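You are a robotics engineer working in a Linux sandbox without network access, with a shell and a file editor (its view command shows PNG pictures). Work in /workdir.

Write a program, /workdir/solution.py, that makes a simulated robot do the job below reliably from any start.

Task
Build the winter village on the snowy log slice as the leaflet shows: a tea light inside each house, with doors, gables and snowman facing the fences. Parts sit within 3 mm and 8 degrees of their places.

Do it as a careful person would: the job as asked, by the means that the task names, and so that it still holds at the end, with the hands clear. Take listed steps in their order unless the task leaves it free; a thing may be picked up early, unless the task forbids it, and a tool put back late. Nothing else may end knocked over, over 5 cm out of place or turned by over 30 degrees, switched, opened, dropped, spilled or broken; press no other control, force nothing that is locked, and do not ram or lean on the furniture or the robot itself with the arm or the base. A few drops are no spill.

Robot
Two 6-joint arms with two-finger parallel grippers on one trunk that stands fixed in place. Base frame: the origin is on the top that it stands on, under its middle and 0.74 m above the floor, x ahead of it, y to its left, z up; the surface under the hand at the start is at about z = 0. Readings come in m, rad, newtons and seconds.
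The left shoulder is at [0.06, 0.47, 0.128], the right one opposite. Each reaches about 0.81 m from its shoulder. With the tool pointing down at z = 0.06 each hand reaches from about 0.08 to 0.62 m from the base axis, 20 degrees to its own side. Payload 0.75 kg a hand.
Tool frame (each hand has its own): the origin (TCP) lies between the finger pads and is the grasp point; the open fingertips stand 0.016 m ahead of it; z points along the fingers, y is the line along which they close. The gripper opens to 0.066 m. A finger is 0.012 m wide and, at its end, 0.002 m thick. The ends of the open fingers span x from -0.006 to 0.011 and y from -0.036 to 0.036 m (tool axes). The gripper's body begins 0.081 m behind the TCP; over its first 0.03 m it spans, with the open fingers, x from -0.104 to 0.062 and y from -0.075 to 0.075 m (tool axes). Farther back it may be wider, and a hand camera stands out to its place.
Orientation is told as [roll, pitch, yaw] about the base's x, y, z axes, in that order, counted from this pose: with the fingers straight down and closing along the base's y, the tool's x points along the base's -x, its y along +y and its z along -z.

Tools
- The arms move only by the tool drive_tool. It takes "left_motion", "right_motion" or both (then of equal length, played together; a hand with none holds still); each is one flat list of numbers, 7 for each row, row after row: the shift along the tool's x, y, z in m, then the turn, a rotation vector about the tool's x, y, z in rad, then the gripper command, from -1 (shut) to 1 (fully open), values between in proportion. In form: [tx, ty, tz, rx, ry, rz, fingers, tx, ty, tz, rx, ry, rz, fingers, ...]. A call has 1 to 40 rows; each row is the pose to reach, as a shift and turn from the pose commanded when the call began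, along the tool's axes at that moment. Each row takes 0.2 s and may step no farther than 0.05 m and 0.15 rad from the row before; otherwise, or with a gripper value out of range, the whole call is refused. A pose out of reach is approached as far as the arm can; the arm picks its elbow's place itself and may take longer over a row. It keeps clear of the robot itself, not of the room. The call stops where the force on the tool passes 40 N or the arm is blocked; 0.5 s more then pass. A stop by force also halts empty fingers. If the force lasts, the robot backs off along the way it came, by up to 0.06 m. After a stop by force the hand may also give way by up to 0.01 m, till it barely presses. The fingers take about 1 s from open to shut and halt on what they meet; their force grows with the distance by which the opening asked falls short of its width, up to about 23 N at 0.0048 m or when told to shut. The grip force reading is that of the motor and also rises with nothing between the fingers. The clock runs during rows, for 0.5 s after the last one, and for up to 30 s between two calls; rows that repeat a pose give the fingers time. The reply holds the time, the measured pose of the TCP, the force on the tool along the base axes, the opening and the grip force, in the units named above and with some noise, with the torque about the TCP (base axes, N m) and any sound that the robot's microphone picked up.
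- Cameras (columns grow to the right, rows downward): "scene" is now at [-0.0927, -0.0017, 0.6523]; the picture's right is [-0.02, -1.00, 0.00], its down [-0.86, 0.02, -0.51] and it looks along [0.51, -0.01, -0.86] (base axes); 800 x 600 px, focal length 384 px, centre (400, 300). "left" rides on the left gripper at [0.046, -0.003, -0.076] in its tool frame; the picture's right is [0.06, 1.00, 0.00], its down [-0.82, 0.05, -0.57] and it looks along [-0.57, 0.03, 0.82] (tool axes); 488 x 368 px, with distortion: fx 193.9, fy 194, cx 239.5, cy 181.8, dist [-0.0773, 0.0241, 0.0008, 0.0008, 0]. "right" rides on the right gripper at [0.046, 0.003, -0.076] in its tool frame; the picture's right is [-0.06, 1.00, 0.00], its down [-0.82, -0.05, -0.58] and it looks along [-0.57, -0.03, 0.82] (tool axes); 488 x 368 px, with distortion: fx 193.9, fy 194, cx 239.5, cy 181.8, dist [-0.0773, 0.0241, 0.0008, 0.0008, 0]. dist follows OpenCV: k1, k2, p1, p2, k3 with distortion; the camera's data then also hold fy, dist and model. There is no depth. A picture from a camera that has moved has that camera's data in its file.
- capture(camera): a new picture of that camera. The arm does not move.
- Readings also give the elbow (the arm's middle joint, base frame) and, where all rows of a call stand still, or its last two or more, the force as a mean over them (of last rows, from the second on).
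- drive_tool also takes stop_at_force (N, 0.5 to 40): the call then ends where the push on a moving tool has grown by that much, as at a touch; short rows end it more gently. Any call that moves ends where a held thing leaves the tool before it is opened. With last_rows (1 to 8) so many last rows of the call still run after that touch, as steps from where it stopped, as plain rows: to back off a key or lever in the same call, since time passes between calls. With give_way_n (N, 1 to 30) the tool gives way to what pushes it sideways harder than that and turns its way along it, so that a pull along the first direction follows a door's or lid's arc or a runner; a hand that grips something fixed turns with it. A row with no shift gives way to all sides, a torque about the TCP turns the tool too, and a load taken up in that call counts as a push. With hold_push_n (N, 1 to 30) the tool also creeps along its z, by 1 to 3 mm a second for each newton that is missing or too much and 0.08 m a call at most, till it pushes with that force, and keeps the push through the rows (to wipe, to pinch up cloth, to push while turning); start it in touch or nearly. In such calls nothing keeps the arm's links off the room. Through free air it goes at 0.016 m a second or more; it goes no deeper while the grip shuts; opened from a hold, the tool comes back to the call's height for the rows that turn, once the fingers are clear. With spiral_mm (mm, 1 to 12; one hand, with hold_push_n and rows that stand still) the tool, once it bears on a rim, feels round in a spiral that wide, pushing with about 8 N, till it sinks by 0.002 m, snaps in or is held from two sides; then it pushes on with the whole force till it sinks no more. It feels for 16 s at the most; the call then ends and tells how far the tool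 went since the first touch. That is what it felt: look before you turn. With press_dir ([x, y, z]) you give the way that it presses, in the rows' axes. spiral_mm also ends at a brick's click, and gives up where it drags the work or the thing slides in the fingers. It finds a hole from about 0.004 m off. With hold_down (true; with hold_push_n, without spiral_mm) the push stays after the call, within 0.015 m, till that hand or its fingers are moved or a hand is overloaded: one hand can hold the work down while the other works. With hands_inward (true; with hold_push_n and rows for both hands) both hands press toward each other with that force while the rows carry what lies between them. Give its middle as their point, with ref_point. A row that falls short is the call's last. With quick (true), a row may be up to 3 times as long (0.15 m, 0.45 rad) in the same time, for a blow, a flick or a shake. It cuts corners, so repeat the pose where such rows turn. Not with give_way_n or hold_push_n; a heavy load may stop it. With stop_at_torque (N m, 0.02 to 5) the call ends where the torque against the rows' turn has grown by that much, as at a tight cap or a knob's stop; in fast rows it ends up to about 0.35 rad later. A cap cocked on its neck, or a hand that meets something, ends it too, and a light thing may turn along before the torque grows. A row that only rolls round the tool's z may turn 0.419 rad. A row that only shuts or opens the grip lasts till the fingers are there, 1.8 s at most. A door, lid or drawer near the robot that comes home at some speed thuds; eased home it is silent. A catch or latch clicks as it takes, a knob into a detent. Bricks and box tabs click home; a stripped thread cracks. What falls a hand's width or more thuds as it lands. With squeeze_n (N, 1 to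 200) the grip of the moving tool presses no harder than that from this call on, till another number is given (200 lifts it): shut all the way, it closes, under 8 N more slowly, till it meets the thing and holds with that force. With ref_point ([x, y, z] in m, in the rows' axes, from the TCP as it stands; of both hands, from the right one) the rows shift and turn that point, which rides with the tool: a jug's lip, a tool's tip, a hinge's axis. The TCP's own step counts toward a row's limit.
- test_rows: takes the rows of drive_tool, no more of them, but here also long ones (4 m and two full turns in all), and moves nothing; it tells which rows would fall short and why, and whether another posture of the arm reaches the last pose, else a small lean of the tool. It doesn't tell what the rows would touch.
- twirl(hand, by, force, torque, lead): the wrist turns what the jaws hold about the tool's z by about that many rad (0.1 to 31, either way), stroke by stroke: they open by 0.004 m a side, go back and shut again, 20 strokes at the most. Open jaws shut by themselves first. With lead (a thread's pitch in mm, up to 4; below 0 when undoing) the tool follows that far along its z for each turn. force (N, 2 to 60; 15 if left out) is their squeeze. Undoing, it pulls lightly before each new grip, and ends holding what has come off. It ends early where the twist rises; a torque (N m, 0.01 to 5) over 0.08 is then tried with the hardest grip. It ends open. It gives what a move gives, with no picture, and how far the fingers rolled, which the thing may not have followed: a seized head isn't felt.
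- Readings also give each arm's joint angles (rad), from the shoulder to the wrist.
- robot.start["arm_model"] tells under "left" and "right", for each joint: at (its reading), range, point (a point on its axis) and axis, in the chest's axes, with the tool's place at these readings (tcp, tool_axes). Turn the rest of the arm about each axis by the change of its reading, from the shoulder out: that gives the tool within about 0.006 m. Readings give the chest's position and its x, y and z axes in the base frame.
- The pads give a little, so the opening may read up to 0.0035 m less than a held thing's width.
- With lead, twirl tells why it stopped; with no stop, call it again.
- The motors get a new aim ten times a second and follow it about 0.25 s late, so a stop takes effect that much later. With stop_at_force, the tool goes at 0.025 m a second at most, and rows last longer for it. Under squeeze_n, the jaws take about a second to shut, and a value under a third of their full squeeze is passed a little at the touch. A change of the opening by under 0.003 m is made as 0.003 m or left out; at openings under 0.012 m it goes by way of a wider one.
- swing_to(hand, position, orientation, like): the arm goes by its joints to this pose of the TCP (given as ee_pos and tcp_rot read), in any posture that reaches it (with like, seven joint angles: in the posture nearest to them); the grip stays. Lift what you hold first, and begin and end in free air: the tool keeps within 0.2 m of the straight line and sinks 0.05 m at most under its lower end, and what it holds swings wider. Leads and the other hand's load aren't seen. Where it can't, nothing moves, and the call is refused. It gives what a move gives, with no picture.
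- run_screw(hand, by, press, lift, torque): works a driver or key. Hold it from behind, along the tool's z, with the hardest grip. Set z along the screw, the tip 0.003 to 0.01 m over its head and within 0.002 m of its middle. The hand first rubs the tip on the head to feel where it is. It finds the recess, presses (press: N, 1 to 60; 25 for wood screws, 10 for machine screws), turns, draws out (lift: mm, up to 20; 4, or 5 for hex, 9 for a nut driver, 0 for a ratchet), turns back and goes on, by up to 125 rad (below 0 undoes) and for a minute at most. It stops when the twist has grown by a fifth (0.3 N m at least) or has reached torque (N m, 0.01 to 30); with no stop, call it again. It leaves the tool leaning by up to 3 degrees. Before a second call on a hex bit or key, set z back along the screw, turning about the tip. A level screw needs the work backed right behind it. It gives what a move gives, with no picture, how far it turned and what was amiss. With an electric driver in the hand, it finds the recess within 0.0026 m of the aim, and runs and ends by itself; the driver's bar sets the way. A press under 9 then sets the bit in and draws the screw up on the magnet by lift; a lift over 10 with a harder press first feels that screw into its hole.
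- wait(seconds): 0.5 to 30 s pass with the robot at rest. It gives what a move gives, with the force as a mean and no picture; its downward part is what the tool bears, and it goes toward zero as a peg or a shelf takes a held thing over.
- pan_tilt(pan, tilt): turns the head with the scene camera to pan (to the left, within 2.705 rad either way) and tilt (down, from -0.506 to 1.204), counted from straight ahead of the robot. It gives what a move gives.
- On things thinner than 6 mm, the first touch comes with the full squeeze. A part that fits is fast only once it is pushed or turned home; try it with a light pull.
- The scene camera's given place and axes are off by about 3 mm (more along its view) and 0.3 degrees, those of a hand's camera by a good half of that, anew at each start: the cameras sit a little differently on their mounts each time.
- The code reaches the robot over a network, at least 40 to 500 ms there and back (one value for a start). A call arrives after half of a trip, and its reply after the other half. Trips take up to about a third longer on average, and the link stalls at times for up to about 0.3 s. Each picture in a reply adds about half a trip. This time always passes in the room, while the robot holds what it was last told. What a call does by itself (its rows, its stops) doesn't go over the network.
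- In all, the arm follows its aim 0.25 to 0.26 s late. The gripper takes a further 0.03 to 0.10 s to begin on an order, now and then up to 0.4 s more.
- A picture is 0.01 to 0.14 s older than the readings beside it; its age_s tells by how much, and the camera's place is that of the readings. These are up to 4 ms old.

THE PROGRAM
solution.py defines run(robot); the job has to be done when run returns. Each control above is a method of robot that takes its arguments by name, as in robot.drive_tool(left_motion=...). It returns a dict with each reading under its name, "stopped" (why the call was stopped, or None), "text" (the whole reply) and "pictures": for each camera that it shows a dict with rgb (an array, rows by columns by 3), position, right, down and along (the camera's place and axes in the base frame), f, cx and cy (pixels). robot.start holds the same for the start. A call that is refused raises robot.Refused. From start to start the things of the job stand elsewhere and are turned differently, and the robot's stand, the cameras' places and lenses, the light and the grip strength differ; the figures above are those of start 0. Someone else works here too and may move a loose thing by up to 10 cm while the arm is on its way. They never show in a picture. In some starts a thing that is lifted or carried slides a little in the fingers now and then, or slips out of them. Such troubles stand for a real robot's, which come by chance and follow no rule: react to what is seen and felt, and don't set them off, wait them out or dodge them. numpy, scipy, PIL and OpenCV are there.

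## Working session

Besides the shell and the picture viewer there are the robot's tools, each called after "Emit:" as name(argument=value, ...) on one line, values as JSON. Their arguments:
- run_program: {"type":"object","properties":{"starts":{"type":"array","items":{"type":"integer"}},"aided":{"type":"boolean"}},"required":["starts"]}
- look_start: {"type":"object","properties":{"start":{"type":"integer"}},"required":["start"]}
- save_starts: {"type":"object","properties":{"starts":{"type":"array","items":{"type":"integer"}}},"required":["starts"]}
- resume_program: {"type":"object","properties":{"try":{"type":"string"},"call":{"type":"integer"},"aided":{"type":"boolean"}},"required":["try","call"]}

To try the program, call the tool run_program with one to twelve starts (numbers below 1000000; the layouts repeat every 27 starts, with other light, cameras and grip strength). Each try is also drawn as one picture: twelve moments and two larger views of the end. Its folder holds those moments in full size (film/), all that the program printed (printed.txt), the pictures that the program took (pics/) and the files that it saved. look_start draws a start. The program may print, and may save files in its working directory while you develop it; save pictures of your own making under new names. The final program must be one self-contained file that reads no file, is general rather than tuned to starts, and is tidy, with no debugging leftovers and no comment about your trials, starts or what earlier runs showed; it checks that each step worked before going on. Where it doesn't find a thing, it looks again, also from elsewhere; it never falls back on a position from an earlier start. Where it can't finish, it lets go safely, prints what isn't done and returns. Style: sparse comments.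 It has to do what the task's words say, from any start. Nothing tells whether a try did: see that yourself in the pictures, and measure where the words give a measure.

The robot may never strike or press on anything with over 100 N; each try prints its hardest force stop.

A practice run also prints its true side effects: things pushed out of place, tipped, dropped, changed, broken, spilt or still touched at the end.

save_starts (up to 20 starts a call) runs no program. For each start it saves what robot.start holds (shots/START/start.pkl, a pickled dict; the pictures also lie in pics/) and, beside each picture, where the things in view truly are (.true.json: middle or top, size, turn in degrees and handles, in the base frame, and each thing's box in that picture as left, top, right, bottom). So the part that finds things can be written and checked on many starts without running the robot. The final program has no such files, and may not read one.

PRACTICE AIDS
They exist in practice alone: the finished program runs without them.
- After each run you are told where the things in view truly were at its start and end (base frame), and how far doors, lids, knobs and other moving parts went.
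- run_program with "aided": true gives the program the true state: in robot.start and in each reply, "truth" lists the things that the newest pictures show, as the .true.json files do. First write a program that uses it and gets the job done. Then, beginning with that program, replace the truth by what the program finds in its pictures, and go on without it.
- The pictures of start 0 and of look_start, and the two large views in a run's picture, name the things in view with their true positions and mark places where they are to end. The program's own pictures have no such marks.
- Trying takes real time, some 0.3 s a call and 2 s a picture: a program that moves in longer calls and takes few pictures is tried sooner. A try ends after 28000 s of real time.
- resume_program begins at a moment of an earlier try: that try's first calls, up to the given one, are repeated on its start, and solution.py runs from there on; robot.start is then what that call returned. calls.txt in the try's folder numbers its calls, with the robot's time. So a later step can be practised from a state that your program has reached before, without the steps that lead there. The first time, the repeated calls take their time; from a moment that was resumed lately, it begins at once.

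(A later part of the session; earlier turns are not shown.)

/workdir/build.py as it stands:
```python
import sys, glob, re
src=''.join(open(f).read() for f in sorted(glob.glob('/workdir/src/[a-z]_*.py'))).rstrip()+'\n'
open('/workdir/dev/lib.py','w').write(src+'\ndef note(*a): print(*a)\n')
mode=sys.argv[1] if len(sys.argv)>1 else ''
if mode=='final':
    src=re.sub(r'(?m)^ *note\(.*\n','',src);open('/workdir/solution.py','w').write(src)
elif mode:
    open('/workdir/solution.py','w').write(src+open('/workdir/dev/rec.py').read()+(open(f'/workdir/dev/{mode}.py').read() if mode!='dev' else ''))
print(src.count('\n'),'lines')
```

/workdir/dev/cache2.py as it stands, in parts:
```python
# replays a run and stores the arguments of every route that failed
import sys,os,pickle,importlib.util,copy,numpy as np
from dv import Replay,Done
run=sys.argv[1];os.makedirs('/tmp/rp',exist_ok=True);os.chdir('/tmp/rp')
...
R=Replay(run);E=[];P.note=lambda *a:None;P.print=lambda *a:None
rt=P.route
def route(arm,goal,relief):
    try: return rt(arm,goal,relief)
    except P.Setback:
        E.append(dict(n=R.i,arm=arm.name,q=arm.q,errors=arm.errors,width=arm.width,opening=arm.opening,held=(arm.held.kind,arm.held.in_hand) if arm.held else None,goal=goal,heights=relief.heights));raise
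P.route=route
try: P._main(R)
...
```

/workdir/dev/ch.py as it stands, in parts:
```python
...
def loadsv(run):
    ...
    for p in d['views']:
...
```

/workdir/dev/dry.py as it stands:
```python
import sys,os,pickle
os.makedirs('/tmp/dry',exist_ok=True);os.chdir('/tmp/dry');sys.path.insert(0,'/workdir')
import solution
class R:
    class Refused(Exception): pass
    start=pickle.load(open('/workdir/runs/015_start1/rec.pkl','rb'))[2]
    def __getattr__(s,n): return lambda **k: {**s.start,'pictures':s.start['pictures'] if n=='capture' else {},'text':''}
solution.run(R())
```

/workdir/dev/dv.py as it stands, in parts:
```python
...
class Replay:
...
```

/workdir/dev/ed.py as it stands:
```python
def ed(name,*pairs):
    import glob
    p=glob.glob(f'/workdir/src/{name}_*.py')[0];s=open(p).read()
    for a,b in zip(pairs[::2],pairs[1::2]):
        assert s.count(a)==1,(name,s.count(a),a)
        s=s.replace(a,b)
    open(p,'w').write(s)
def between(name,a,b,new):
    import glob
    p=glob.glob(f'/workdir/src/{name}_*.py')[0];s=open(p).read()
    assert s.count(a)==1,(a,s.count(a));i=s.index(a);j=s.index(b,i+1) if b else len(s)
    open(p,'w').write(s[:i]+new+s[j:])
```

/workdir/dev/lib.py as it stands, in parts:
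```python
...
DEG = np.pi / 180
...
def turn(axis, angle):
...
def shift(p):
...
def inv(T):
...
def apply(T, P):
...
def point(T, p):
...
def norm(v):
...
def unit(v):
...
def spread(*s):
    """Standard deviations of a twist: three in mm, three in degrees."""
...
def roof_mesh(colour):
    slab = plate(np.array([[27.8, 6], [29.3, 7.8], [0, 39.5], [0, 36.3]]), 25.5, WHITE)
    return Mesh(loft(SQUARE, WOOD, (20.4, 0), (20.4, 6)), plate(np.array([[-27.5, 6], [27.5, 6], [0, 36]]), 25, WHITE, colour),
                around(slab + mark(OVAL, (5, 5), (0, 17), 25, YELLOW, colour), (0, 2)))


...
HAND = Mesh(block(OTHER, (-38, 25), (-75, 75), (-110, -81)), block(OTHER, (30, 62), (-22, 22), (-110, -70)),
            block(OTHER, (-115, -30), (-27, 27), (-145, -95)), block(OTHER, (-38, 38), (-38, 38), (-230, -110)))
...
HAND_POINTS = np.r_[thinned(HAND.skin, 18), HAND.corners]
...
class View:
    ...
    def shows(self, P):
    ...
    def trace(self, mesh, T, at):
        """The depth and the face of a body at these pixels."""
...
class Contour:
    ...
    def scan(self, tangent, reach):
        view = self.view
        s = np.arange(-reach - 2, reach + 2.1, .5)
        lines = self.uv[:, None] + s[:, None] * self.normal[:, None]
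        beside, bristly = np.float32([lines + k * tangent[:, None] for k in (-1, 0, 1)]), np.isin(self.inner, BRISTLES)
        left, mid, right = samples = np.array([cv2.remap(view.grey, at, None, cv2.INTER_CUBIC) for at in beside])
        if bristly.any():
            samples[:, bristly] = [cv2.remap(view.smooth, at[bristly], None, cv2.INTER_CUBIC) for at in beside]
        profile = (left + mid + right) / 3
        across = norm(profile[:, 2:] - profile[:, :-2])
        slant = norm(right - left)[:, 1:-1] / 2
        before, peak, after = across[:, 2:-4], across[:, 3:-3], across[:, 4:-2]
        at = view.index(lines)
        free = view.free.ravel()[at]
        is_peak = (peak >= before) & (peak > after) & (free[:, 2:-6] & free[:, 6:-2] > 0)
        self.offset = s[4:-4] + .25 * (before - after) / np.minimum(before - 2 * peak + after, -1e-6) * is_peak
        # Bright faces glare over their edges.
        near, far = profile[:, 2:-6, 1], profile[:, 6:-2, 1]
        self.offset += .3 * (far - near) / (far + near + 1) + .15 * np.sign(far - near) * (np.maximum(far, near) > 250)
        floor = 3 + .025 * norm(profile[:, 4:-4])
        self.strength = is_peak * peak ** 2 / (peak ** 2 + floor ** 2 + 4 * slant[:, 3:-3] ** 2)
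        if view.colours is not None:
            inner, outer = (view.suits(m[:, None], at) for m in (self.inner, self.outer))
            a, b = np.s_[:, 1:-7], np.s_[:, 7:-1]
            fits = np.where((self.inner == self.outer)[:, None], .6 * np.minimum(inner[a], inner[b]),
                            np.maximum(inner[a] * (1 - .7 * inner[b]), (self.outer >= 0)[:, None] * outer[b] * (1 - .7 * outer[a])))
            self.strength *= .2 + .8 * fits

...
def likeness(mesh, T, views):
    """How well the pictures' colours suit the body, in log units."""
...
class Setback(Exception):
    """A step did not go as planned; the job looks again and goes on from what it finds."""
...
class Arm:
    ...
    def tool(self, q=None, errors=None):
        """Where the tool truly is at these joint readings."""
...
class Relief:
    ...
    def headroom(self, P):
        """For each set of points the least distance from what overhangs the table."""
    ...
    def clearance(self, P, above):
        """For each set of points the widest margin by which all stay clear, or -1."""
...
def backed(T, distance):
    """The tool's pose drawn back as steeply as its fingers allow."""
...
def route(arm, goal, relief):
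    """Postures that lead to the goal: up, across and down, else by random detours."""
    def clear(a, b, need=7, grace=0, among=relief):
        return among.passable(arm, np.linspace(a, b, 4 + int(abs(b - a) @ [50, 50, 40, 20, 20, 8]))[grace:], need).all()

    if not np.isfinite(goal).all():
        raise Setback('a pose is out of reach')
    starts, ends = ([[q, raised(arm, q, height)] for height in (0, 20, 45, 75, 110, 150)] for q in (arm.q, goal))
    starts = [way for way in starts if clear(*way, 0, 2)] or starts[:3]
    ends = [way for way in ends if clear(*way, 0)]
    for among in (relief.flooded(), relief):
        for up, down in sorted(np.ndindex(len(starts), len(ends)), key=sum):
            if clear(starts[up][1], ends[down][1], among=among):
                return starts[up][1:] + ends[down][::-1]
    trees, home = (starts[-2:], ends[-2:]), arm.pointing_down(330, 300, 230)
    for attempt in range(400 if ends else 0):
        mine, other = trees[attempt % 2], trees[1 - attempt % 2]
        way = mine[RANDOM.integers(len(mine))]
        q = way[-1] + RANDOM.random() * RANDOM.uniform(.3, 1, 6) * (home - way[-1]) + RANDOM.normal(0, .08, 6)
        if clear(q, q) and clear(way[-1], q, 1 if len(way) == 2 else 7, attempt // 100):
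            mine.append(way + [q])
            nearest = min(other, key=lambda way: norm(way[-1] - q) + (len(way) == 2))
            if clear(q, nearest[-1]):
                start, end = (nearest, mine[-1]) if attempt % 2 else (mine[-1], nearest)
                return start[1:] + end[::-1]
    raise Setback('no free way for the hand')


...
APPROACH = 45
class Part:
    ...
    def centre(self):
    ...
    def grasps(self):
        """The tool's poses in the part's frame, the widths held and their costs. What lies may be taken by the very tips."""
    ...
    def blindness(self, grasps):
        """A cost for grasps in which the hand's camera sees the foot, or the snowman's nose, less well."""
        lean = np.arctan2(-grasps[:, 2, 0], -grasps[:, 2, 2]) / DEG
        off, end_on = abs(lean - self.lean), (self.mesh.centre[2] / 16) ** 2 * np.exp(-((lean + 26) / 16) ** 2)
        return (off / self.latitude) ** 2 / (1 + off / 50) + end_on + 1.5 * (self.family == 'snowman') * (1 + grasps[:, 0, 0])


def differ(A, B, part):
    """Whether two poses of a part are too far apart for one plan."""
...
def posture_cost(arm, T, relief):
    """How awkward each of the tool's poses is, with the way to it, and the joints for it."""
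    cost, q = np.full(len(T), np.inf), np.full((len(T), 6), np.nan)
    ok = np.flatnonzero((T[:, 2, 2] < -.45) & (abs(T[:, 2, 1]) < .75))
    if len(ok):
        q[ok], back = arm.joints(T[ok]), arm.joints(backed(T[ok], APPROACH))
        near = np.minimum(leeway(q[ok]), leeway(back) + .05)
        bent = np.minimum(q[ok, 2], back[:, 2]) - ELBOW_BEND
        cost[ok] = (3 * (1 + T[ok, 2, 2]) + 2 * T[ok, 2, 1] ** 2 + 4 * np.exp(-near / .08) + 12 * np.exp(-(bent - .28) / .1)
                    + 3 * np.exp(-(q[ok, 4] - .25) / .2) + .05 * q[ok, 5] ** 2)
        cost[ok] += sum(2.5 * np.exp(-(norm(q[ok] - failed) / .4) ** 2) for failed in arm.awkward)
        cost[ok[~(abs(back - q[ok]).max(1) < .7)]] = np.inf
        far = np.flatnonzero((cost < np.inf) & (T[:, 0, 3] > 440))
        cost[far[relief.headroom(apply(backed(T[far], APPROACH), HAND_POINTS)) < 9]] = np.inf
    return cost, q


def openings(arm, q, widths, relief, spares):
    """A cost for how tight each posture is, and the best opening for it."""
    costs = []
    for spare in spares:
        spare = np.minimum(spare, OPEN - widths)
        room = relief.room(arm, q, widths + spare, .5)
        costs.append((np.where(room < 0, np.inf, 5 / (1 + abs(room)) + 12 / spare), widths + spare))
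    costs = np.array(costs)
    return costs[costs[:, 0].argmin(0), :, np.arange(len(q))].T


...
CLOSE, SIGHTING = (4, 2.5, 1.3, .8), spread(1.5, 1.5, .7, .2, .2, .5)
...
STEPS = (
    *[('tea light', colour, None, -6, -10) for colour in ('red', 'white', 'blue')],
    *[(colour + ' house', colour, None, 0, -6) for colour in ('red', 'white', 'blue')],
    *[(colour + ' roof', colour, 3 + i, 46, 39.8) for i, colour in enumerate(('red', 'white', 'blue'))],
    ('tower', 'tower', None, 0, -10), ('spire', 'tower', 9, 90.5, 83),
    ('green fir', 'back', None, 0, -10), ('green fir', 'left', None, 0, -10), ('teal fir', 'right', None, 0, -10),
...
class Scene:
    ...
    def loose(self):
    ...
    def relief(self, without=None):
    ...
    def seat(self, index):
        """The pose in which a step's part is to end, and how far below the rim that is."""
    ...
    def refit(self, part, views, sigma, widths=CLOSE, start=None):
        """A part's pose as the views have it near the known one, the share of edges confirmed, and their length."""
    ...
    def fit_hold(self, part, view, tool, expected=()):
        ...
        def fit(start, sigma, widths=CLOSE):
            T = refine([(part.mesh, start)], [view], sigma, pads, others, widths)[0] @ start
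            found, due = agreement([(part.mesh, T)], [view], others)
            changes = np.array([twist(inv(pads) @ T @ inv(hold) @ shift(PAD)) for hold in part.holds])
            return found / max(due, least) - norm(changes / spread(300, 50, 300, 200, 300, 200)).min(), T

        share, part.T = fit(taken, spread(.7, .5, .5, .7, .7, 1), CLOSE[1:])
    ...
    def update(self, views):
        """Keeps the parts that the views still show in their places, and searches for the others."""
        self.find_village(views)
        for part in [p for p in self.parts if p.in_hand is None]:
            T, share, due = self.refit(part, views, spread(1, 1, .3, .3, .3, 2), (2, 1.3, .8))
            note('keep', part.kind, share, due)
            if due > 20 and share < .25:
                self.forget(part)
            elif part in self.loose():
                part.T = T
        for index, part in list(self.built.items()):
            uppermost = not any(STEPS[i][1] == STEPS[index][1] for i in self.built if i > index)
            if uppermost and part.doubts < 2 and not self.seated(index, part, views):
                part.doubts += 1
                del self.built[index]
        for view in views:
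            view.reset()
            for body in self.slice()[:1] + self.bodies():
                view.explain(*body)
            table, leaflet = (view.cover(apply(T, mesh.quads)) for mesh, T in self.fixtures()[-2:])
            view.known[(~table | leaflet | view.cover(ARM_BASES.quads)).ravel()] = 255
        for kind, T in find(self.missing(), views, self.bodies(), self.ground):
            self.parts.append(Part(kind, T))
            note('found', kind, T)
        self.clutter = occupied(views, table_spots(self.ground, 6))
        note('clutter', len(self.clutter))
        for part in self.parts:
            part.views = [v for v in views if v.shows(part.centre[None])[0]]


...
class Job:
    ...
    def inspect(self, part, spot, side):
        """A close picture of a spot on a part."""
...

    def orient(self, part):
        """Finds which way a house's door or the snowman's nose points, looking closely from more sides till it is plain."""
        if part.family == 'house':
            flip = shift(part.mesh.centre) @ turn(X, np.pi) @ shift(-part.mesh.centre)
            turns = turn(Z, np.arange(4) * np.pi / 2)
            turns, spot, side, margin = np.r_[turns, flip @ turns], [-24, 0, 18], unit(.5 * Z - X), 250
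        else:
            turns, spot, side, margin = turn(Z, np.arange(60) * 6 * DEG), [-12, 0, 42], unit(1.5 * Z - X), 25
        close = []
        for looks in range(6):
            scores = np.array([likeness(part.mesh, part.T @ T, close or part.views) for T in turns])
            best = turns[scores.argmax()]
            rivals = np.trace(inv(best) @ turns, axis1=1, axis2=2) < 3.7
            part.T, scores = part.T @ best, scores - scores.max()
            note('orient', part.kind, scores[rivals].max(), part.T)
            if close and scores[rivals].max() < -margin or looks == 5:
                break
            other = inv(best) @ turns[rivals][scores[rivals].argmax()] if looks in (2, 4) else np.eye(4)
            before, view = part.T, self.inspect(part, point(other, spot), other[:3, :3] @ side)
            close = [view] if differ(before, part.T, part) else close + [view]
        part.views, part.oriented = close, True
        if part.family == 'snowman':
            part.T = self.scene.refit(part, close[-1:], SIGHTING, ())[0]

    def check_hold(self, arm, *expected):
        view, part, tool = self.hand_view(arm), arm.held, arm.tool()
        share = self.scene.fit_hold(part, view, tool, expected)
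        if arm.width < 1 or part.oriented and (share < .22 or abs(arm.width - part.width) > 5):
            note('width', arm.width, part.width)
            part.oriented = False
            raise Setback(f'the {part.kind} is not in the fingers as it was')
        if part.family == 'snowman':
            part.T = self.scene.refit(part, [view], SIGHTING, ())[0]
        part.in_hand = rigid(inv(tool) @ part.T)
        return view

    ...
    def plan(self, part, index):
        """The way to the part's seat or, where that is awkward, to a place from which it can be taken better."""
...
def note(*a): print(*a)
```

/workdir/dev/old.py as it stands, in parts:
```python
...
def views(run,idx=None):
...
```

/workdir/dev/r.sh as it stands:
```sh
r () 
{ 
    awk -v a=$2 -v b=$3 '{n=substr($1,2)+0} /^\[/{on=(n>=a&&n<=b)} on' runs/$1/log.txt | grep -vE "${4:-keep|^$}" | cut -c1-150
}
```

View /workdir/pics/ov.jpg

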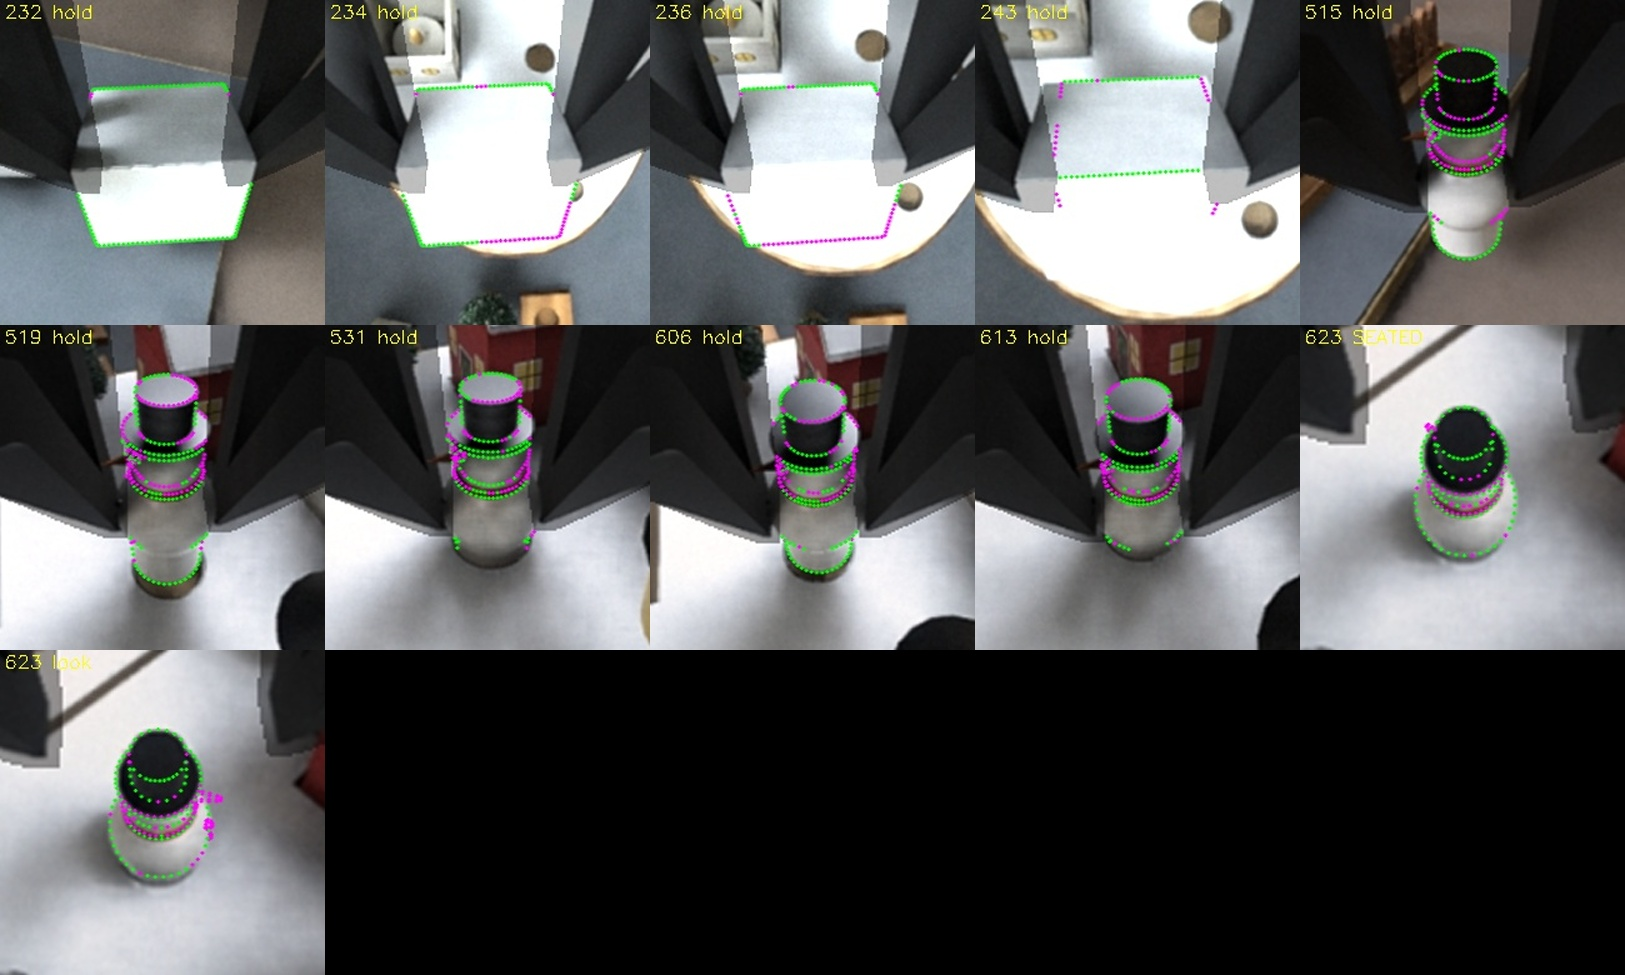

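```bash
cd /workdir && cat > /tmp/e.py <<'EOF'
from ed import *
ed('b',"""[0, 36.3]]), 25.5, WHITE)
""","""[0, 36.3]]), 25.5, WHITE)
    del slab[3]
""")
ed('c','''        across = norm(profile[:, 2:] - profile[:, :-2])
''','''        blinded = (profile[:, abs(s) < 2, 1].min(1) > 245) & np.isin(self.inner, (WHITE, CREAM))
        self.span[blinded] *= .2
        across = norm(profile[:, 2:] - profile[:, :-2])
''')
ed('g','''            return found / max(due, least) - norm(changes / spread(300, 50, 300, 200, 300, 200)).min(), T
''','''            unlikely = norm(changes / spread(400, 50, 400, 200, 300, 200)) + (norm(changes[:, :3]) / 45) ** 2
            return found / max(due, least) - unlikely.min(), T
''','''            part.views = [v for v in views if v.shows(part.centre[None])[0]]''','''            part.views = [v for v in views if v.shows(part.centre[None])[0] and part.in_hand is None]''')
ed('f','''        """A cost for grasps in which the hand's camera sees the foot, or the snowman's nose, less well."""
''','''        """A cost for grasps in which the hand's camera sees the foot less well, or the snowman's nose is hidden or touched."""
''','''        return (off / self.latitude) ** 2 / (1 + off / 50) + end_on + 1.5 * (self.family == 'snowman') * (1 + grasps[:, 0, 0])
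''','''        nose = 1.5 * (1 + grasps[:, 0, 0]) + 8 * grasps[:, 0, 1] ** 6
        return (off / self.latitude) ** 2 / (1 + off / 50) + end_on + nose * (self.family == 'snowman')
''')
between('h','    def orient','    def check_hold','''    def orient(self, part):
        """Finds which way a house's door or the snowman's nose points, looking closely from more sides till it is plain."""
        if part.family == 'house':
            flip = shift(part.mesh.centre) @ turn(X, np.pi) @ shift(-part.mesh.centre)
            turns = turn(Z, np.arange(4) * np.pi / 2)
            turns, spot, side, margin = np.r_[turns, flip @ turns], [-24, 0, 18], unit(.5 * Z - X), 250
        else:
            turns, spot, side, margin = turn(Z, np.arange(60) * 6 * DEG), [-12, 0, 42], unit(1.5 * Z - X), 25
        close = []
        for looks in range(6):
            scores = np.array([likeness(part.mesh, part.T @ T, close or part.views) for T in turns])
            best = turns[scores.argmax()]
            rivals = np.trace(inv(best) @ turns, axis1=1, axis2=2) < 3.7
            part.T, scores = part.T @ best, scores - scores.max()
            frontal = [view for view in close if unit(point(inv(part.T), view.T[:3, 3]))[0] < -.25]
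            note('orient', part.kind, scores[rivals].max(), part.T, len(frontal))
            if frontal and scores[rivals].max() < -margin or looks == 5:
                break
            other = inv(best) @ turns[rivals][scores[rivals].argmax()] if frontal and looks in (2, 4) else np.eye(4)
            before, view = part.T, self.inspect(part, point(other, spot), other[:3, :3] @ side)
            close = [view] if differ(before, part.T, part) else close + [view]
        part.views, part.oriented = frontal or close, True
        if part.family == 'snowman':
            part.T = self.scene.refit(part, part.views[-1:], SIGHTING, ())[0]

''')
EOF
dev/py /tmp/e.py; python build.py x3; cat dev/m13.py; dev/py cache2.py 022_start96; source dev/r.sh; r 022_start96 80 140 "keep|settle"; grep -h "orient" runs/022*/log.txt | awk '{print $3,$4}' | grep house | sort | uniq -c
```

```text
1916 lines
from m4 import *
for id,a,g,r in cases():
    if not id.startswith('018'): continue
    print(id,a.tool()[:3,3],'goal',a.tool(g)[:3,3],parts(r,a,g[None]))
    for q0 in (a.q,g)[:2 if id.endswith('479') else 1]:
      q=np.array([raised(a,q0,h) for h in (0,20,45,75,110,150)])
      print(np.c_[parts(r,a,q),r.clearance(apply(a.tool(q)@a.held.in_hand,a.held.mesh.corners),10).round(1),r.passable(a,q)].tolist())
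L=record('018_start17')
for i in range(476,488):
    r=L[i][2];print(i,np.array(r['left_ee_pos'])*1000,r['left_wrist_force'],r['left_grip_width'])
022_start96 1
[81] hold tea light [-0.3 -0.2 1.5 0.6 -0.6 -0.1] 0.55 [0.2 -0.2 2.7 0.5 -3.7 0.4] 0.54 same
[81] village [328.0 -0.3 42.2 -0.0 0.1 0.1] 0.83
[85] lower 2 4.50 2.30 0.80 False [387.7 11.6]
[86] lower 2 8.50 3.68 3.10 False [387.3 12.1]
[87] lower 2 12.50 4.18 7.80 True [387.4 12.0]
[88] lower 11 12.50 5.22 7.00 True [388.3 10.9]
[90] hold tea light [0.0 -0.3 0.1 -0.3 -0.4 0.1] 0.39 [0.2 -0.4 0.1 -1.3 -2.5 0.5] 0.41 new
[90] village [327.9 -0.4 42.4 0.1 0.2 0.1] 0.85
[90] PECK tea light 0 [0.0 0.7 0.1 0.3 -0.5 0.8] [388.2 11.2] 4 [-0.4 0.7 0.2 0.6 0.1 -0.7]
[94] village [328.2 0.1 42.1 -0.1 0.1 0.0] 0.90
[94] SEATED tea light [-0.6 0.4 0.6 -1.0 -1.2 -0.7] 0.79 [-0.1 0.1 -0.0 -0.0 -0.0 -0.0] 0.78
[94] PLAN 2 tea light 4.87 True right 57.00 49.00 <140.7 72.4 36.2 yaw 158.4 tilt 12.0> <343.8 -93.1 62.3 yaw -14.9 tilt 29.9>
Setback: no free way for the hand
[99] find village 0.82 <328.4 0.1 42.0 yaw 0.0 tilt 0.0>
[133] find village 0.78 <328.6 0.0 42.1 yaw 0.0 tilt 0.0>
[133] SEATED tea light [-0.1 -0.1 -0.2 0.5 -1.3 0.7] 0.58 [-0.1 -0.0 -0.0 0.0 -0.1 0.1] 0.57
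[133] SEATED tea light [-0.4 0.2 -0.8 1.0 -1.6 0.5] 0.59 [-0.3 0.2 -0.1 0.1 -0.0 0.1] 0.57
[133] clutter 503
[133] PLAN 2 tea light 4.88 True right 57.00 49.00 <145.3 72.8 36.9 yaw -8.4 tilt 9.8> <353.2 -95.7 60.2 yaw -14.9 tilt 22.5>
[135] look tea light [1.4 0.5 0.6 0.3 -0.3 0.3] 0.80 0.80 68.00
[137] look tea light [0.0 -0.1 0.1 0.1 -1.5 0.2] 0.80 0.80 79.75
[140] grip tea light [-1.0 0.9 -0.7 -0.4 -0.4 -0.1] 33.90 35
     34 blue house
     32 red house
     34 white house
```

```bash
cd /workdir && cat dev/m4.py; sed -i 's/heights=relief.heights))/heights=relief.heights,over=relief.overhangs))/' dev/cache2.py; dev/py cache2.py 022_start96
```

```text
from ch import *
def cases():
  for f in sorted(glob.glob('/tmp/route_*.pkl')):
    R=Replay('015_start1')
    for e in pickle.load(open(f,'rb')):
        a=Arm(R,e['arm']);a.q,a.errors,a.width,a.opening=e['q'],e['errors'],e['width'],e['opening']
        if e['held']: a.held=Part(e['held'][0],np.eye(4));a.held.in_hand=e['held'][1]
        yield f[11:-4]+':%d'%e['n'],a,e['goal'],Relief(e['heights'])
def parts(self,arm,q):
    T = arm.tool(q)
    hand, wrist = apply(T, HAND_POINTS), point(T, -WRIST * Z)
    elbow = arm.shoulder + point(turn(Z, q[:, 0]) @ turn(Y, q[:, 1] + ELBOW_BEND), UPPER_ARM * Z)
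    front = hand[:, HAND_POINTS[:, 2] > -150]
    return np.c_[T[:,:3,3],distance_to(front, arm.shoulder[None], elbow) - 20, distance_to(front, elbow, wrist),self.clearance(apply(T, both(FINGER_POINTS, np.full(len(q),arm.width))), 8), self.clearance(hand, 14),self.clearance(np.linspace(elbow, wrist, 8, axis=1), 55)].round()
if __name__=='__main__':
  for id,a,g,r in cases():
    print(id,a.q,g)
    for q in (a.q,g): print(parts(r,a,np.array([raised(a,q,h) for h in (0,45,150)])).astype(int).tolist())
022_start96 1
```

```bash
cd /workdir && rm /tmp/route_01*; sed -i "s/Relief(e\['heights'\])/Relief(e['heights'],e['over'])/" dev/m4.py; dev/py m4.py
```

```text
022_start96:95 [ 0.1  -0.39  2.    0.13  1.56  0.13] [ 1.4   0.53  1.3   0.07  1.12 -1.32]
[[297, -431, 217, 184, 59, 12, 12, 12], [297, -432, 262, 192, 53, 12, 12, 12], [297, -433, 367, 185, 35, 12, 12, 12]]
[[137, 64, 80, 281, 65, 12, -1, 12], [134, 55, 124, 269, 65, 12, -1, 12], [126, 35, 227, 235, 62, 12, -1, 12]]
```

```bash
cd /workdir && cat > /tmp/e.py <<'EOF'
from ed import *
ed('f','''        far = np.flatnonzero((cost < np.inf) & (T[:, 0, 3] > 440))
        cost[far[relief.headroom(apply(backed(T[far], APPROACH), HAND_POINTS)) < 9]] = np.inf
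''','''        outer = np.flatnonzero((cost < np.inf) & (abs(T[:, 0, 3] - 340) > 100))
        cost[outer[relief.clearance(apply(backed(T[outer], APPROACH), HAND_POINTS), 8) < 6]] = np.inf
''')
ed('e','''    raise Setback('no free way for the hand')''','''    arm.awkward.append(goal)
    raise Setback('no free way for the hand')''')
EOF
dev/py /tmp/e.py; python build.py x3 && python dev/names.py; timeout 100 python dev/dry.py | tail -3
```

```text
1917 lines
unused {'run', 'HOLE'}
unused methods []
Not done: the fence (right slot).
END calls 225 wall 47 in calls 0
```

```bash
cd /workdir && cat > /tmp/e.py <<'EOF'
from ed import *
ed('f',"APPROACH), HAND_POINTS), 8) < 6]] = np.inf","APPROACH), HAND.corners), 8) < 6]] = np.inf",
'''    costs = []
    for spare in spares:
''','''    costs, barred = [], relief.clearance(apply(backed(arm.tool(np.nan_to_num(q)), APPROACH), HAND_POINTS), 8) < 6
    for spare in spares:
''',"np.where(room < 0, np.inf, 5 /","np.where(barred | (room < 0), np.inf, 5 /")
EOF
dev/py /tmp/e.py; python build.py x3 && python dev/names.py; cat dev/dry.py; cat > dev/p9.py <<'EOF'
from ch import *
import sys
lib.note=lambda *a:None
R=Replay('015_start1');j=Job(R)
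for run in sys.argv[1:]:
    s,V,d=loadsv(run);s.parts=[Part(k,T) for k,T in pickle.load(open(f'/workdir/cache/found/{run}.pkl','rb'))];j.scene=s;out=[]
    for i in range(18):
        P=[p for p in s.loose() if p.kind==STEPS[i][0]]
        if not P: continue
        p=P[0];p.oriented=p.symmetry>1 or p.T[2,2]>.7 or p.family=='house';t=time.time();pl=j.plan(p,i);out.append(f'{p.family} {pl.cost:.0f}{"" if pl.final else "D"}/{time.time()-t:.0f}s');p.T=s.seat(i)[0];s.built[i]=p
    print(run,*out)
EOF
dev/py p9.py 019_start23 021_start67
```

```text
1917 lines
unused {'HOLE', 'run'}
unused methods []
import sys,os,pickle
os.makedirs('/tmp/dry',exist_ok=True);os.chdir('/tmp/dry');sys.path.insert(0,'/workdir')
import solution
class R:
    class Refused(Exception): pass
    start=pickle.load(open('/workdir/runs/015_start1/rec.pkl','rb'))[2]
    def __getattr__(s,n): return lambda **k: {**s.start,'pictures':s.start['pictures'] if n=='capture' else {},'text':''}
solution.run(R())
019_start23 light 3/0s light 3/0s light 5/0s house 3/0s house 25D/0s house 5/0s roof 10/0s roof 4/0s roof 3/0s tower 4/0s spire 6/0s fir 5/0s fir 4/0s fir 4/0s lamp 3/0s snowman 14D/1s fence 5/0s fence 4/0s
021_start67 light 3/0s light 3/0s light 5/0s house 3/0s house 4/0s house 6/0s roof 5/0s roof 4/0s roof 3/0s tower 4/0s spire 6/0s fir 6/0s fir 4/0s fir 26D/1s lamp 3/0s snowman 4/0s fence 5/0s fence 4/0s
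```

Emit:
run_program(starts=[122,101,102,103,104,105,106,107])

```text
start 122: the program ran to its end; ended at 865 s after 585 calls; force stops 0; side effects: none; picture: runs/023_start122/film.png
truly, at the start (base frame, m): snowy log slice middle [0.33, 0.0, 0.027], turned -90.0 degrees; battery tea light middle [0.207, 0.339, 0.03], turned -87.0 degrees; red cottage middle [0.4, 0.418, 0.03], turned 1.0 degrees; red gabled roof middle [0.432, -0.36, 0.032], turned -165.0 degrees; battery tea light middle [0.146, 0.207, 0.024], turned -168.0 degrees; white chapel middle [0.468, 0.308, 0.035], turned 175.0 degrees; white gabled roof middle [0.433, -0.274, 0.032], turned -85.0 degrees; battery tea light middle [0.265, 0.269, 0.03], turned -7.0 degrees; blue cottage middle [0.307, 0.398, 0.035], turned -64.0 degrees; blue gabled roof middle [0.32, -0.414, 0.028], turned 164.0 degrees; clock tower middle [0.422, 0.215, 0.058], turned -105.0 degrees; tower spire middle [0.384, -0.189, 0.041], turned -13.0 degrees; green village fir middle [0.396, 0.3, 0.055], turned 94.0 degrees; green village fir middle [0.351, 0.193, 0.055], turned 175.0 degrees; teal village fir middle [0.312, -0.304, 0.043], turned 113.0 degrees; picket fence middle [0.21, -0.255, 0.029], turned -90.0 degrees
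truly, at the end (base frame, m): snowy log slice middle [0.33, 0.0, 0.027], turned -90.0 degrees; red cottage middle [0.348, 0.088, 0.059], turned -90.0 degrees; red gabled roof middle [0.348, 0.089, 0.095], turned 90.0 degrees; white chapel middle [0.388, 0.011, 0.059], turned -90.0 degrees; white gabled roof middle [0.389, 0.012, 0.095], turned -90.0 degrees; blue cottage middle [0.347, -0.095, 0.059], turned -90.0 degrees; blue gabled roof middle [0.346, -0.095, 0.095], turned -90.0 degrees; clock tower middle [0.396, -0.042, 0.078], turned -90.0 degrees; tower spire middle [0.395, -0.043, 0.143], turned -90.0 degrees; green village fir middle [0.292, 0.111, 0.075], turned -133.0 degrees; green village fir middle [0.404, 0.068, 0.075], turned -178.0 degrees; teal village fir middle [0.286, -0.108, 0.063], turned -12.0 degrees; picket fence middle [0.256, 0.048, 0.049], turned -90.0 degrees; picket fence middle [0.256, -0.049, 0.049], turned -90.0 degrees; little snowman middle [0.307, 0.021, 0.06], turned -88.0 degrees; model street lantern middle [0.312, -0.031, 0.069], turned -95.0 degrees
[586] clutter 456
END calls 586 wall 1191 in calls 1109

start 101: the program ran to its end; ended at 932 s after 610 calls; force stops 0; side effects: none; picture: runs/023_start101/film.png
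truly, at the start (base frame, m): snowy log slice middle [0.33, 0.0, 0.027], turned -90.0 degrees; battery tea light middle [0.18, 0.36, 0.03], turned -140.0 degrees; red cottage middle [0.423, 0.397, 0.035], turned 179.0 degrees; red gabled roof middle [0.491, -0.319, 0.029], turned -36.0 degrees; battery tea light middle [0.185, 0.139, 0.03], turned 95.0 degrees; white chapel middle [0.44, 0.276, 0.035], turned -83.0 degrees; white gabled roof middle [0.38, -0.276, 0.032], turned -74.0 degrees; battery tea light middle [0.26, 0.309, 0.03], turned -174.0 degrees; blue cottage middle [0.337, 0.349, 0.035], turned -148.0 degrees; blue gabled roof middle [0.351, -0.364, 0.032], turned 111.0 degrees; clock tower middle [0.349, 0.187, 0.058], turned -4.0 degrees; tower spire middle [0.43, -0.185, 0.041], turned -70.0 degrees; green village fir middle [0.378, 0.267, 0.055], turned -79.0 degrees; green village fir middle [0.282, 0.205, 0.055], turned 162.0 degrees; teal village fir middle [0.283, -0.269, 0.043], turned -157.0 degrees; picket fence middle [0.21, -0.255, 0.029], turned -90.0 degrees
truly, at the end (base frame, m): snowy log slice middle [0.33, 0.0, 0.027], turned -90.0 degrees; red cottage middle [0.349, 0.089, 0.059], turned -90.0 degrees; red gabled roof middle [0.349, 0.089, 0.095], turned 90.0 degrees; white chapel middle [0.389, 0.013, 0.059], turned -90.0 degrees; white gabled roof middle [0.389, 0.013, 0.095], turned -90.0 degrees; blue cottage middle [0.347, -0.093, 0.059], turned -90.0 degrees; blue gabled roof middle [0.347, -0.093, 0.095], turned 90.0 degrees; clock tower middle [0.397, -0.042, 0.078], turned 0.0 degrees; tower spire middle [0.397, -0.041, 0.143], turned 0.0 degrees; green village fir middle [0.405, 0.068, 0.075], turned 90.0 degrees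; green village fir middle [0.293, 0.112, 0.075], turned 139.0 degrees; teal village fir middle [0.287, -0.108, 0.063], turned 59.0 degrees; picket fence middle [0.256, -0.047, 0.049], turned -90.0 degrees; picket fence middle [0.257, 0.049, 0.049], turned -90.0 degrees; little snowman middle [0.308, 0.022, 0.06], turned -90.0 degrees; model street lantern middle [0.312, -0.03, 0.069], turned -95.0 degrees
[611] clutter 259
END calls 611 wall 1222 in calls 1146

start 102: the program ran to its end; ended at 1121 s after 616 calls; force stops 0; side effects: none; picture: runs/023_start102/film.png
truly, at the start (base frame, m): snowy log slice middle [0.33, 0.0, 0.027], turned -90.0 degrees; battery tea light middle [0.221, 0.416, 0.024], turned 87.0 degrees; red cottage middle [0.458, 0.416, 0.031], turned -25.0 degrees; red gabled roof middle [0.464, -0.377, 0.032], turned -174.0 degrees; battery tea light middle [0.137, 0.134, 0.018], turned 101.0 degrees; white chapel middle [0.4, 0.281, 0.035], turned -180.0 degrees; white gabled roof middle [0.394, -0.248, 0.032], turned -164.0 degrees; battery tea light middle [0.13, 0.266, 0.018], turned 142.0 degrees; blue cottage middle [0.371, 0.354, 0.035], turned -124.0 degrees; blue gabled roof middle [0.28, -0.348, 0.032], turned 0.0 degrees; clock tower middle [0.358, 0.218, 0.058], turned 89.0 degrees; tower spire middle [0.43, -0.185, 0.041], turned -70.0 degrees; green village fir middle [0.32, 0.275, 0.055], turned -90.0 degrees; green village fir middle [0.435, 0.212, 0.055], turned -127.0 degrees; teal village fir middle [0.287, -0.264, 0.043], turned 107.0 degrees; picket fence middle [0.21, -0.255, 0.029], turned -90.0 degrees
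truly, at the end (base frame, m): snowy log slice middle [0.33, 0.001, 0.027], turned -90.0 degrees; red cottage middle [0.349, 0.089, 0.059], turned -90.0 degrees; red gabled roof middle [0.349, 0.089, 0.095], turned 90.0 degrees; white chapel middle [0.388, 0.013, 0.059], turned -90.0 degrees; white gabled roof middle [0.388, 0.012, 0.095], turned -90.0 degrees; blue cottage middle [0.346, -0.093, 0.059], turned -89.0 degrees; blue gabled roof middle [0.346, -0.093, 0.095], turned 91.0 degrees; clock tower middle [0.396, -0.041, 0.078], turned 90.0 degrees; tower spire middle [0.396, -0.041, 0.143], turned 0.0 degrees; green village fir middle [0.292, 0.113, 0.075], turned 41.0 degrees; green village fir middle [0.404, 0.068, 0.075], turned -166.0 degrees; teal village fir middle [0.286, -0.107, 0.063], turned 123.0 degrees; picket fence middle [0.256, 0.049, 0.049], turned -90.0 degrees; picket fence middle [0.256, -0.048, 0.049], turned -90.0 degrees; little snowman middle [0.307, 0.023, 0.06], turned -90.0 degrees; model street lantern middle [0.312, -0.029, 0.069], turned -97.0 degrees
[617] clutter 297
END calls 617 wall 1425 in calls 1340

start 103: the program ran to its end; ended at 1457 s after 819 calls; force stops 0; side effects: none; picture: runs/023_start103/film.png
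truly, at the start (base frame, m): snowy log slice middle [0.33, 0.0, 0.027], turned -90.0 degrees; battery tea light middle [0.2, 0.377, 0.03], turned 120.0 degrees; red cottage middle [0.479, 0.372, 0.035], turned -107.0 degrees; battery tea light middle [0.176, 0.258, 0.03], turned 28.0 degrees; white chapel middle [0.42, 0.272, 0.035], turned -170.0 degrees; white gabled roof middle [0.388, -0.264, 0.032], turned 27.0 degrees; battery tea light middle [0.144, 0.199, 0.024], turned 106.0 degrees; blue cottage middle [0.336, 0.365, 0.035], turned -3.0 degrees; blue gabled roof middle [0.289, -0.369, 0.032], turned 63.0 degrees; clock tower middle [0.425, 0.195, 0.058], turned -90.0 degrees; tower spire middle [0.43, -0.185, 0.041], turned -70.0 degrees; green village fir middle [0.276, 0.395, 0.055], turned 103.0 degrees; green village fir middle [0.31, 0.205, 0.055], turned -90.0 degrees; teal village fir middle [0.283, -0.291, 0.043], turned 42.0 degrees; picket fence middle [0.21, -0.255, 0.029], turned -90.0 degrees; picket fence middle [0.21, -0.345, 0.029], turned -90.0 degrees
truly, at the end (base frame, m): snowy log slice middle [0.33, 0.0, 0.027], turned -90.0 degrees; red cottage middle [0.348, 0.088, 0.059], turned -90.0 degrees; red gabled roof middle [0.272, -0.007, 0.062], turned 64.0 degrees; battery tea light middle [0.348, 0.089, 0.05], turned 36.0 degrees; white chapel middle [0.389, 0.013, 0.059], turned -90.0 degrees; white gabled roof middle [0.389, 0.013, 0.095], turned 90.0 degrees; blue cottage middle [0.346, -0.093, 0.059], turned -90.0 degrees; blue gabled roof middle [0.347, -0.093, 0.095], turned 90.0 degrees; clock tower middle [0.396, -0.042, 0.078], turned -90.0 degrees; tower spire middle [0.396, -0.041, 0.143], turned -1.0 degrees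; green village fir middle [0.276, 0.395, 0.055], turned 103.0 degrees; green village fir middle [0.347, 0.018, 0.056], turned 173.0 degrees; teal village fir middle [0.283, -0.291, 0.043], turned 42.0 degrees; picket fence middle [0.21, -0.255, 0.029], turned -90.0 degrees; picket fence middle [0.21, -0.345, 0.029], turned -90.0 degrees; little snowman middle [0.129, -0.293, 0.013], turned 106.0 degrees
Not done: the fence (right slot).
END calls 820 wall 1644 in calls 1513

start 104: the program ran to its end; ended at 1019 s after 635 calls; force stops 0; side effects: none; picture: runs/023_start104/film.png
truly, at the start (base frame, m): snowy log slice middle [0.33, 0.0, 0.027], turned -90.0 degrees; battery tea light middle [0.135, 0.335, 0.018], turned 117.0 degrees; red cottage middle [0.392, 0.355, 0.035], turned 17.0 degrees; red gabled roof middle [0.417, -0.42, 0.027], turned -155.0 degrees; battery tea light middle [0.161, 0.218, 0.03], turned 28.0 degrees; white chapel middle [0.533, 0.307, 0.024], turned -13.0 degrees; white gabled roof middle [0.455, -0.261, 0.032], turned 54.0 degrees; battery tea light middle [0.143, 0.159, 0.024], turned 64.0 degrees; blue cottage middle [0.304, 0.374, 0.035], turned -127.0 degrees; blue gabled roof middle [0.32, -0.355, 0.032], turned -10.0 degrees; clock tower middle [0.443, 0.186, 0.058], turned -15.0 degrees; tower spire middle [0.43, -0.185, 0.041], turned -70.0 degrees; green village fir middle [0.293, 0.26, 0.055], turned -175.0 degrees; green village fir middle [0.31, 0.205, 0.055], turned -90.0 degrees; teal village fir middle [0.456, -0.335, 0.043], turned 163.0 degrees; picket fence middle [0.21, -0.255, 0.029], turned -90.0 degrees
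truly, at the end (base frame, m): snowy log slice middle [0.33, 0.0, 0.027], turned -90.0 degrees; red cottage middle [0.348, 0.088, 0.059], turned -90.0 degrees; red gabled roof middle [0.348, 0.088, 0.095], turned -90.0 degrees; white chapel middle [0.388, 0.012, 0.059], turned -90.0 degrees; white gabled roof middle [0.389, 0.013, 0.095], turned 90.0 degrees; blue cottage middle [0.346, -0.094, 0.059], turned -90.0 degrees; blue gabled roof middle [0.347, -0.093, 0.095], turned 90.0 degrees; clock tower middle [0.396, -0.042, 0.078], turned 0.0 degrees; tower spire middle [0.396, -0.041, 0.143], turned 0.0 degrees; green village fir middle [0.404, 0.068, 0.075], turned 170.0 degrees; green village fir middle [0.292, 0.112, 0.075], turned -109.0 degrees; teal village fir middle [0.286, -0.108, 0.063], turned 51.0 degrees; picket fence middle [0.256, -0.048, 0.049], turned -90.0 degrees; picket fence middle [0.256, 0.048, 0.049], turned -90.0 degrees; little snowman middle [0.308, 0.022, 0.06], turned -89.0 degrees; model street lantern middle [0.312, -0.03, 0.069], turned -91.0 degrees
[636] clutter 291
END calls 636 wall 1303 in calls 1215

start 105: the program ran to its end; ended at 1324 s after 850 calls; force stops 0; side effects: none; picture: runs/023_start105/film.png
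truly, at the start (base frame, m): snowy log slice middle [0.33, 0.0, 0.027], turned -90.0 degrees; battery tea light middle [0.216, 0.397, 0.03], turned 19.0 degrees; red cottage middle [0.386, 0.367, 0.035], turned 6.0 degrees; red gabled roof middle [0.449, -0.417, 0.026], turned -93.0 degrees; battery tea light middle [0.242, 0.191, 0.03], turned 92.0 degrees; white chapel middle [0.433, 0.253, 0.035], turned 74.0 degrees; white gabled roof middle [0.367, -0.275, 0.032], turned 20.0 degrees; battery tea light middle [0.144, 0.14, 0.024], turned 82.0 degrees; blue cottage middle [0.294, 0.417, 0.031], turned 39.0 degrees; blue gabled roof middle [0.32, -0.355, 0.032], turned -10.0 degrees; clock tower middle [0.372, 0.199, 0.058], turned -60.0 degrees; tower spire middle [0.277, -0.196, 0.041], turned -117.0 degrees; green village fir middle [0.453, 0.338, 0.055], turned 2.0 degrees; green village fir middle [0.31, 0.205, 0.055], turned -90.0 degrees; teal village fir middle [0.285, -0.26, 0.043], turned -54.0 degrees; picket fence middle [0.21, -0.255, 0.029], turned -90.0 degrees
truly, at the end (base frame, m): snowy log slice middle [0.33, 0.001, 0.027], turned -90.0 degrees; red cottage middle [0.349, 0.089, 0.059], turned -90.0 degrees; red gabled roof middle [0.349, 0.089, 0.095], turned 91.0 degrees; white chapel middle [0.389, 0.013, 0.059], turned -90.0 degrees; white gabled roof middle [0.389, 0.012, 0.095], turned 90.0 degrees; blue cottage middle [0.347, -0.093, 0.059], turned -90.0 degrees; blue gabled roof middle [0.347, -0.094, 0.095], turned 90.0 degrees; clock tower middle [0.396, -0.041, 0.078], turned -180.0 degrees; tower spire middle [0.397, -0.041, 0.143], turned 0.0 degrees; green village fir middle [0.405, 0.069, 0.075], turned -38.0 degrees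; green village fir middle [0.293, 0.113, 0.075], turned 65.0 degrees; teal village fir middle [0.286, -0.107, 0.063], turned 168.0 degrees; picket fence middle [0.257, 0.049, 0.049], turned 90.0 degrees; picket fence middle [0.256, -0.047, 0.049], turned 90.0 degrees; little snowman middle [0.308, 0.023, 0.06], turned -89.0 degrees; model street lantern middle [0.313, -0.029, 0.069], turned -95.0 degrees
[851] clutter 365
END calls 851 wall 1768 in calls 1671

start 106: the program ran to its end; ended at 1213 s after 658 calls; force stops 0; side effects: none; picture: runs/023_start106/film.png
truly, at the start (base frame, m): snowy log slice middle [0.33, 0.0, 0.027], turned -90.0 degrees; battery tea light middle [0.135, 0.331, 0.018], turned -6.0 degrees; red cottage middle [0.473, 0.396, 0.031], turned 70.0 degrees; red gabled roof middle [0.432, -0.349, 0.032], turned 167.0 degrees; battery tea light middle [0.195, 0.264, 0.03], turned 99.0 degrees; white chapel middle [0.453, 0.266, 0.035], turned 117.0 degrees; white gabled roof middle [0.42, -0.265, 0.032], turned -100.0 degrees; battery tea light middle [0.169, 0.191, 0.03], turned 24.0 degrees; blue cottage middle [0.288, 0.387, 0.035], turned 35.0 degrees; blue gabled roof middle [0.32, -0.355, 0.032], turned -10.0 degrees; clock tower middle [0.363, 0.192, 0.058], turned 123.0 degrees; tower spire middle [0.369, -0.184, 0.041], turned -7.0 degrees; green village fir middle [0.32, 0.275, 0.055], turned -90.0 degrees; green village fir middle [0.31, 0.205, 0.055], turned -90.0 degrees; teal village fir middle [0.28, -0.251, 0.043], turned 90.0 degrees; picket fence middle [0.21, -0.255, 0.029], turned -90.0 degrees
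truly, at the end (base frame, m): snowy log slice middle [0.33, 0.0, 0.027], turned -90.0 degrees; red cottage middle [0.349, 0.088, 0.059], turned -90.0 degrees; red gabled roof middle [0.349, 0.088, 0.095], turned 90.0 degrees; white chapel middle [0.389, 0.012, 0.059], turned -90.0 degrees; white gabled roof middle [0.389, 0.012, 0.095], turned 90.0 degrees; blue cottage middle [0.347, -0.094, 0.059], turned -90.0 degrees; blue gabled roof middle [0.347, -0.093, 0.095], turned 90.0 degrees; clock tower middle [0.397, -0.042, 0.078], turned 0.0 degrees; tower spire middle [0.397, -0.042, 0.143], turned -91.0 degrees; green village fir middle [0.292, 0.111, 0.075], turned -120.0 degrees; green village fir middle [0.404, 0.068, 0.075], turned 94.0 degrees; teal village fir middle [0.286, -0.109, 0.063], turned -40.0 degrees; picket fence middle [0.256, -0.048, 0.049], turned -89.0 degrees; picket fence middle [0.256, 0.047, 0.049], turned -89.0 degrees; little snowman middle [0.307, 0.022, 0.06], turned -90.0 degrees; model street lantern middle [0.312, -0.03, 0.069], turned -56.0 degrees
[659] clutter 313
END calls 659 wall 1440 in calls 1349

start 107: the program ran to its end; ended at 1238 s after 741 calls; force stops 0; side effects: none; picture: runs/023_start107/film.png
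truly, at the start (base frame, m): snowy log slice middle [0.329, -0.009, 0.027], turned -90.0 degrees; battery tea light middle [0.223, 0.407, 0.024], turned -5.0 degrees; red cottage middle [0.4, 0.294, 0.035], turned 85.0 degrees; red gabled roof middle [0.459, -0.382, 0.032], turned 20.0 degrees; battery tea light middle [0.243, 0.285, 0.03], turned 88.0 degrees; white chapel middle [0.495, 0.262, 0.031], turned -10.0 degrees; white gabled roof middle [0.415, -0.262, 0.032], turned -149.0 degrees; battery tea light middle [0.145, 0.196, 0.024], turned 29.0 degrees; blue cottage middle [0.319, 0.346, 0.035], turned -82.0 degrees; blue gabled roof middle [0.284, -0.386, 0.032], turned 115.0 degrees; clock tower middle [0.424, 0.186, 0.058], turned -90.0 degrees; tower spire middle [0.429, -0.194, 0.041], turned -70.0 degrees; green village fir middle [0.319, 0.266, 0.055], turned -90.0 degrees; green village fir middle [0.335, 0.185, 0.055], turned -120.0 degrees; teal village fir middle [0.489, -0.275, 0.031], turned -125.0 degrees; picket fence middle [0.209, -0.264, 0.029], turned -90.0 degrees
truly, at the end (base frame, m): snowy log slice middle [0.329, -0.009, 0.027], turned -90.0 degrees; red cottage middle [0.347, 0.079, 0.059], turned -90.0 degrees; red gabled roof middle [0.346, 0.08, 0.095], turned -90.0 degrees; white chapel middle [0.387, 0.003, 0.059], turned -90.0 degrees; white gabled roof middle [0.388, 0.004, 0.095], turned -90.0 degrees; blue cottage middle [0.345, -0.103, 0.059], turned -90.0 degrees; blue gabled roof middle [0.346, -0.103, 0.095], turned -90.0 degrees; clock tower middle [0.395, -0.051, 0.078], turned -90.0 degrees; tower spire middle [0.395, -0.051, 0.143], turned 0.0 degrees; green village fir middle [0.403, 0.059, 0.075],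 turned -113.0 degrees; green village fir middle [0.291, 0.103, 0.075], turned 33.0 degrees; teal village fir middle [0.285, -0.117, 0.063], turned 79.0 degrees; picket fence middle [0.255, 0.04, 0.049], turned -90.0 degrees; picket fence middle [0.255, -0.056, 0.049], turned -89.0 degrees; little snowman middle [0.306, 0.014, 0.06], turned -89.0 degrees; model street lantern middle [0.311, -0.039, 0.069], turned -44.0 degrees
[742] clutter 305
END calls 742 wall 1529 in calls 1436
```

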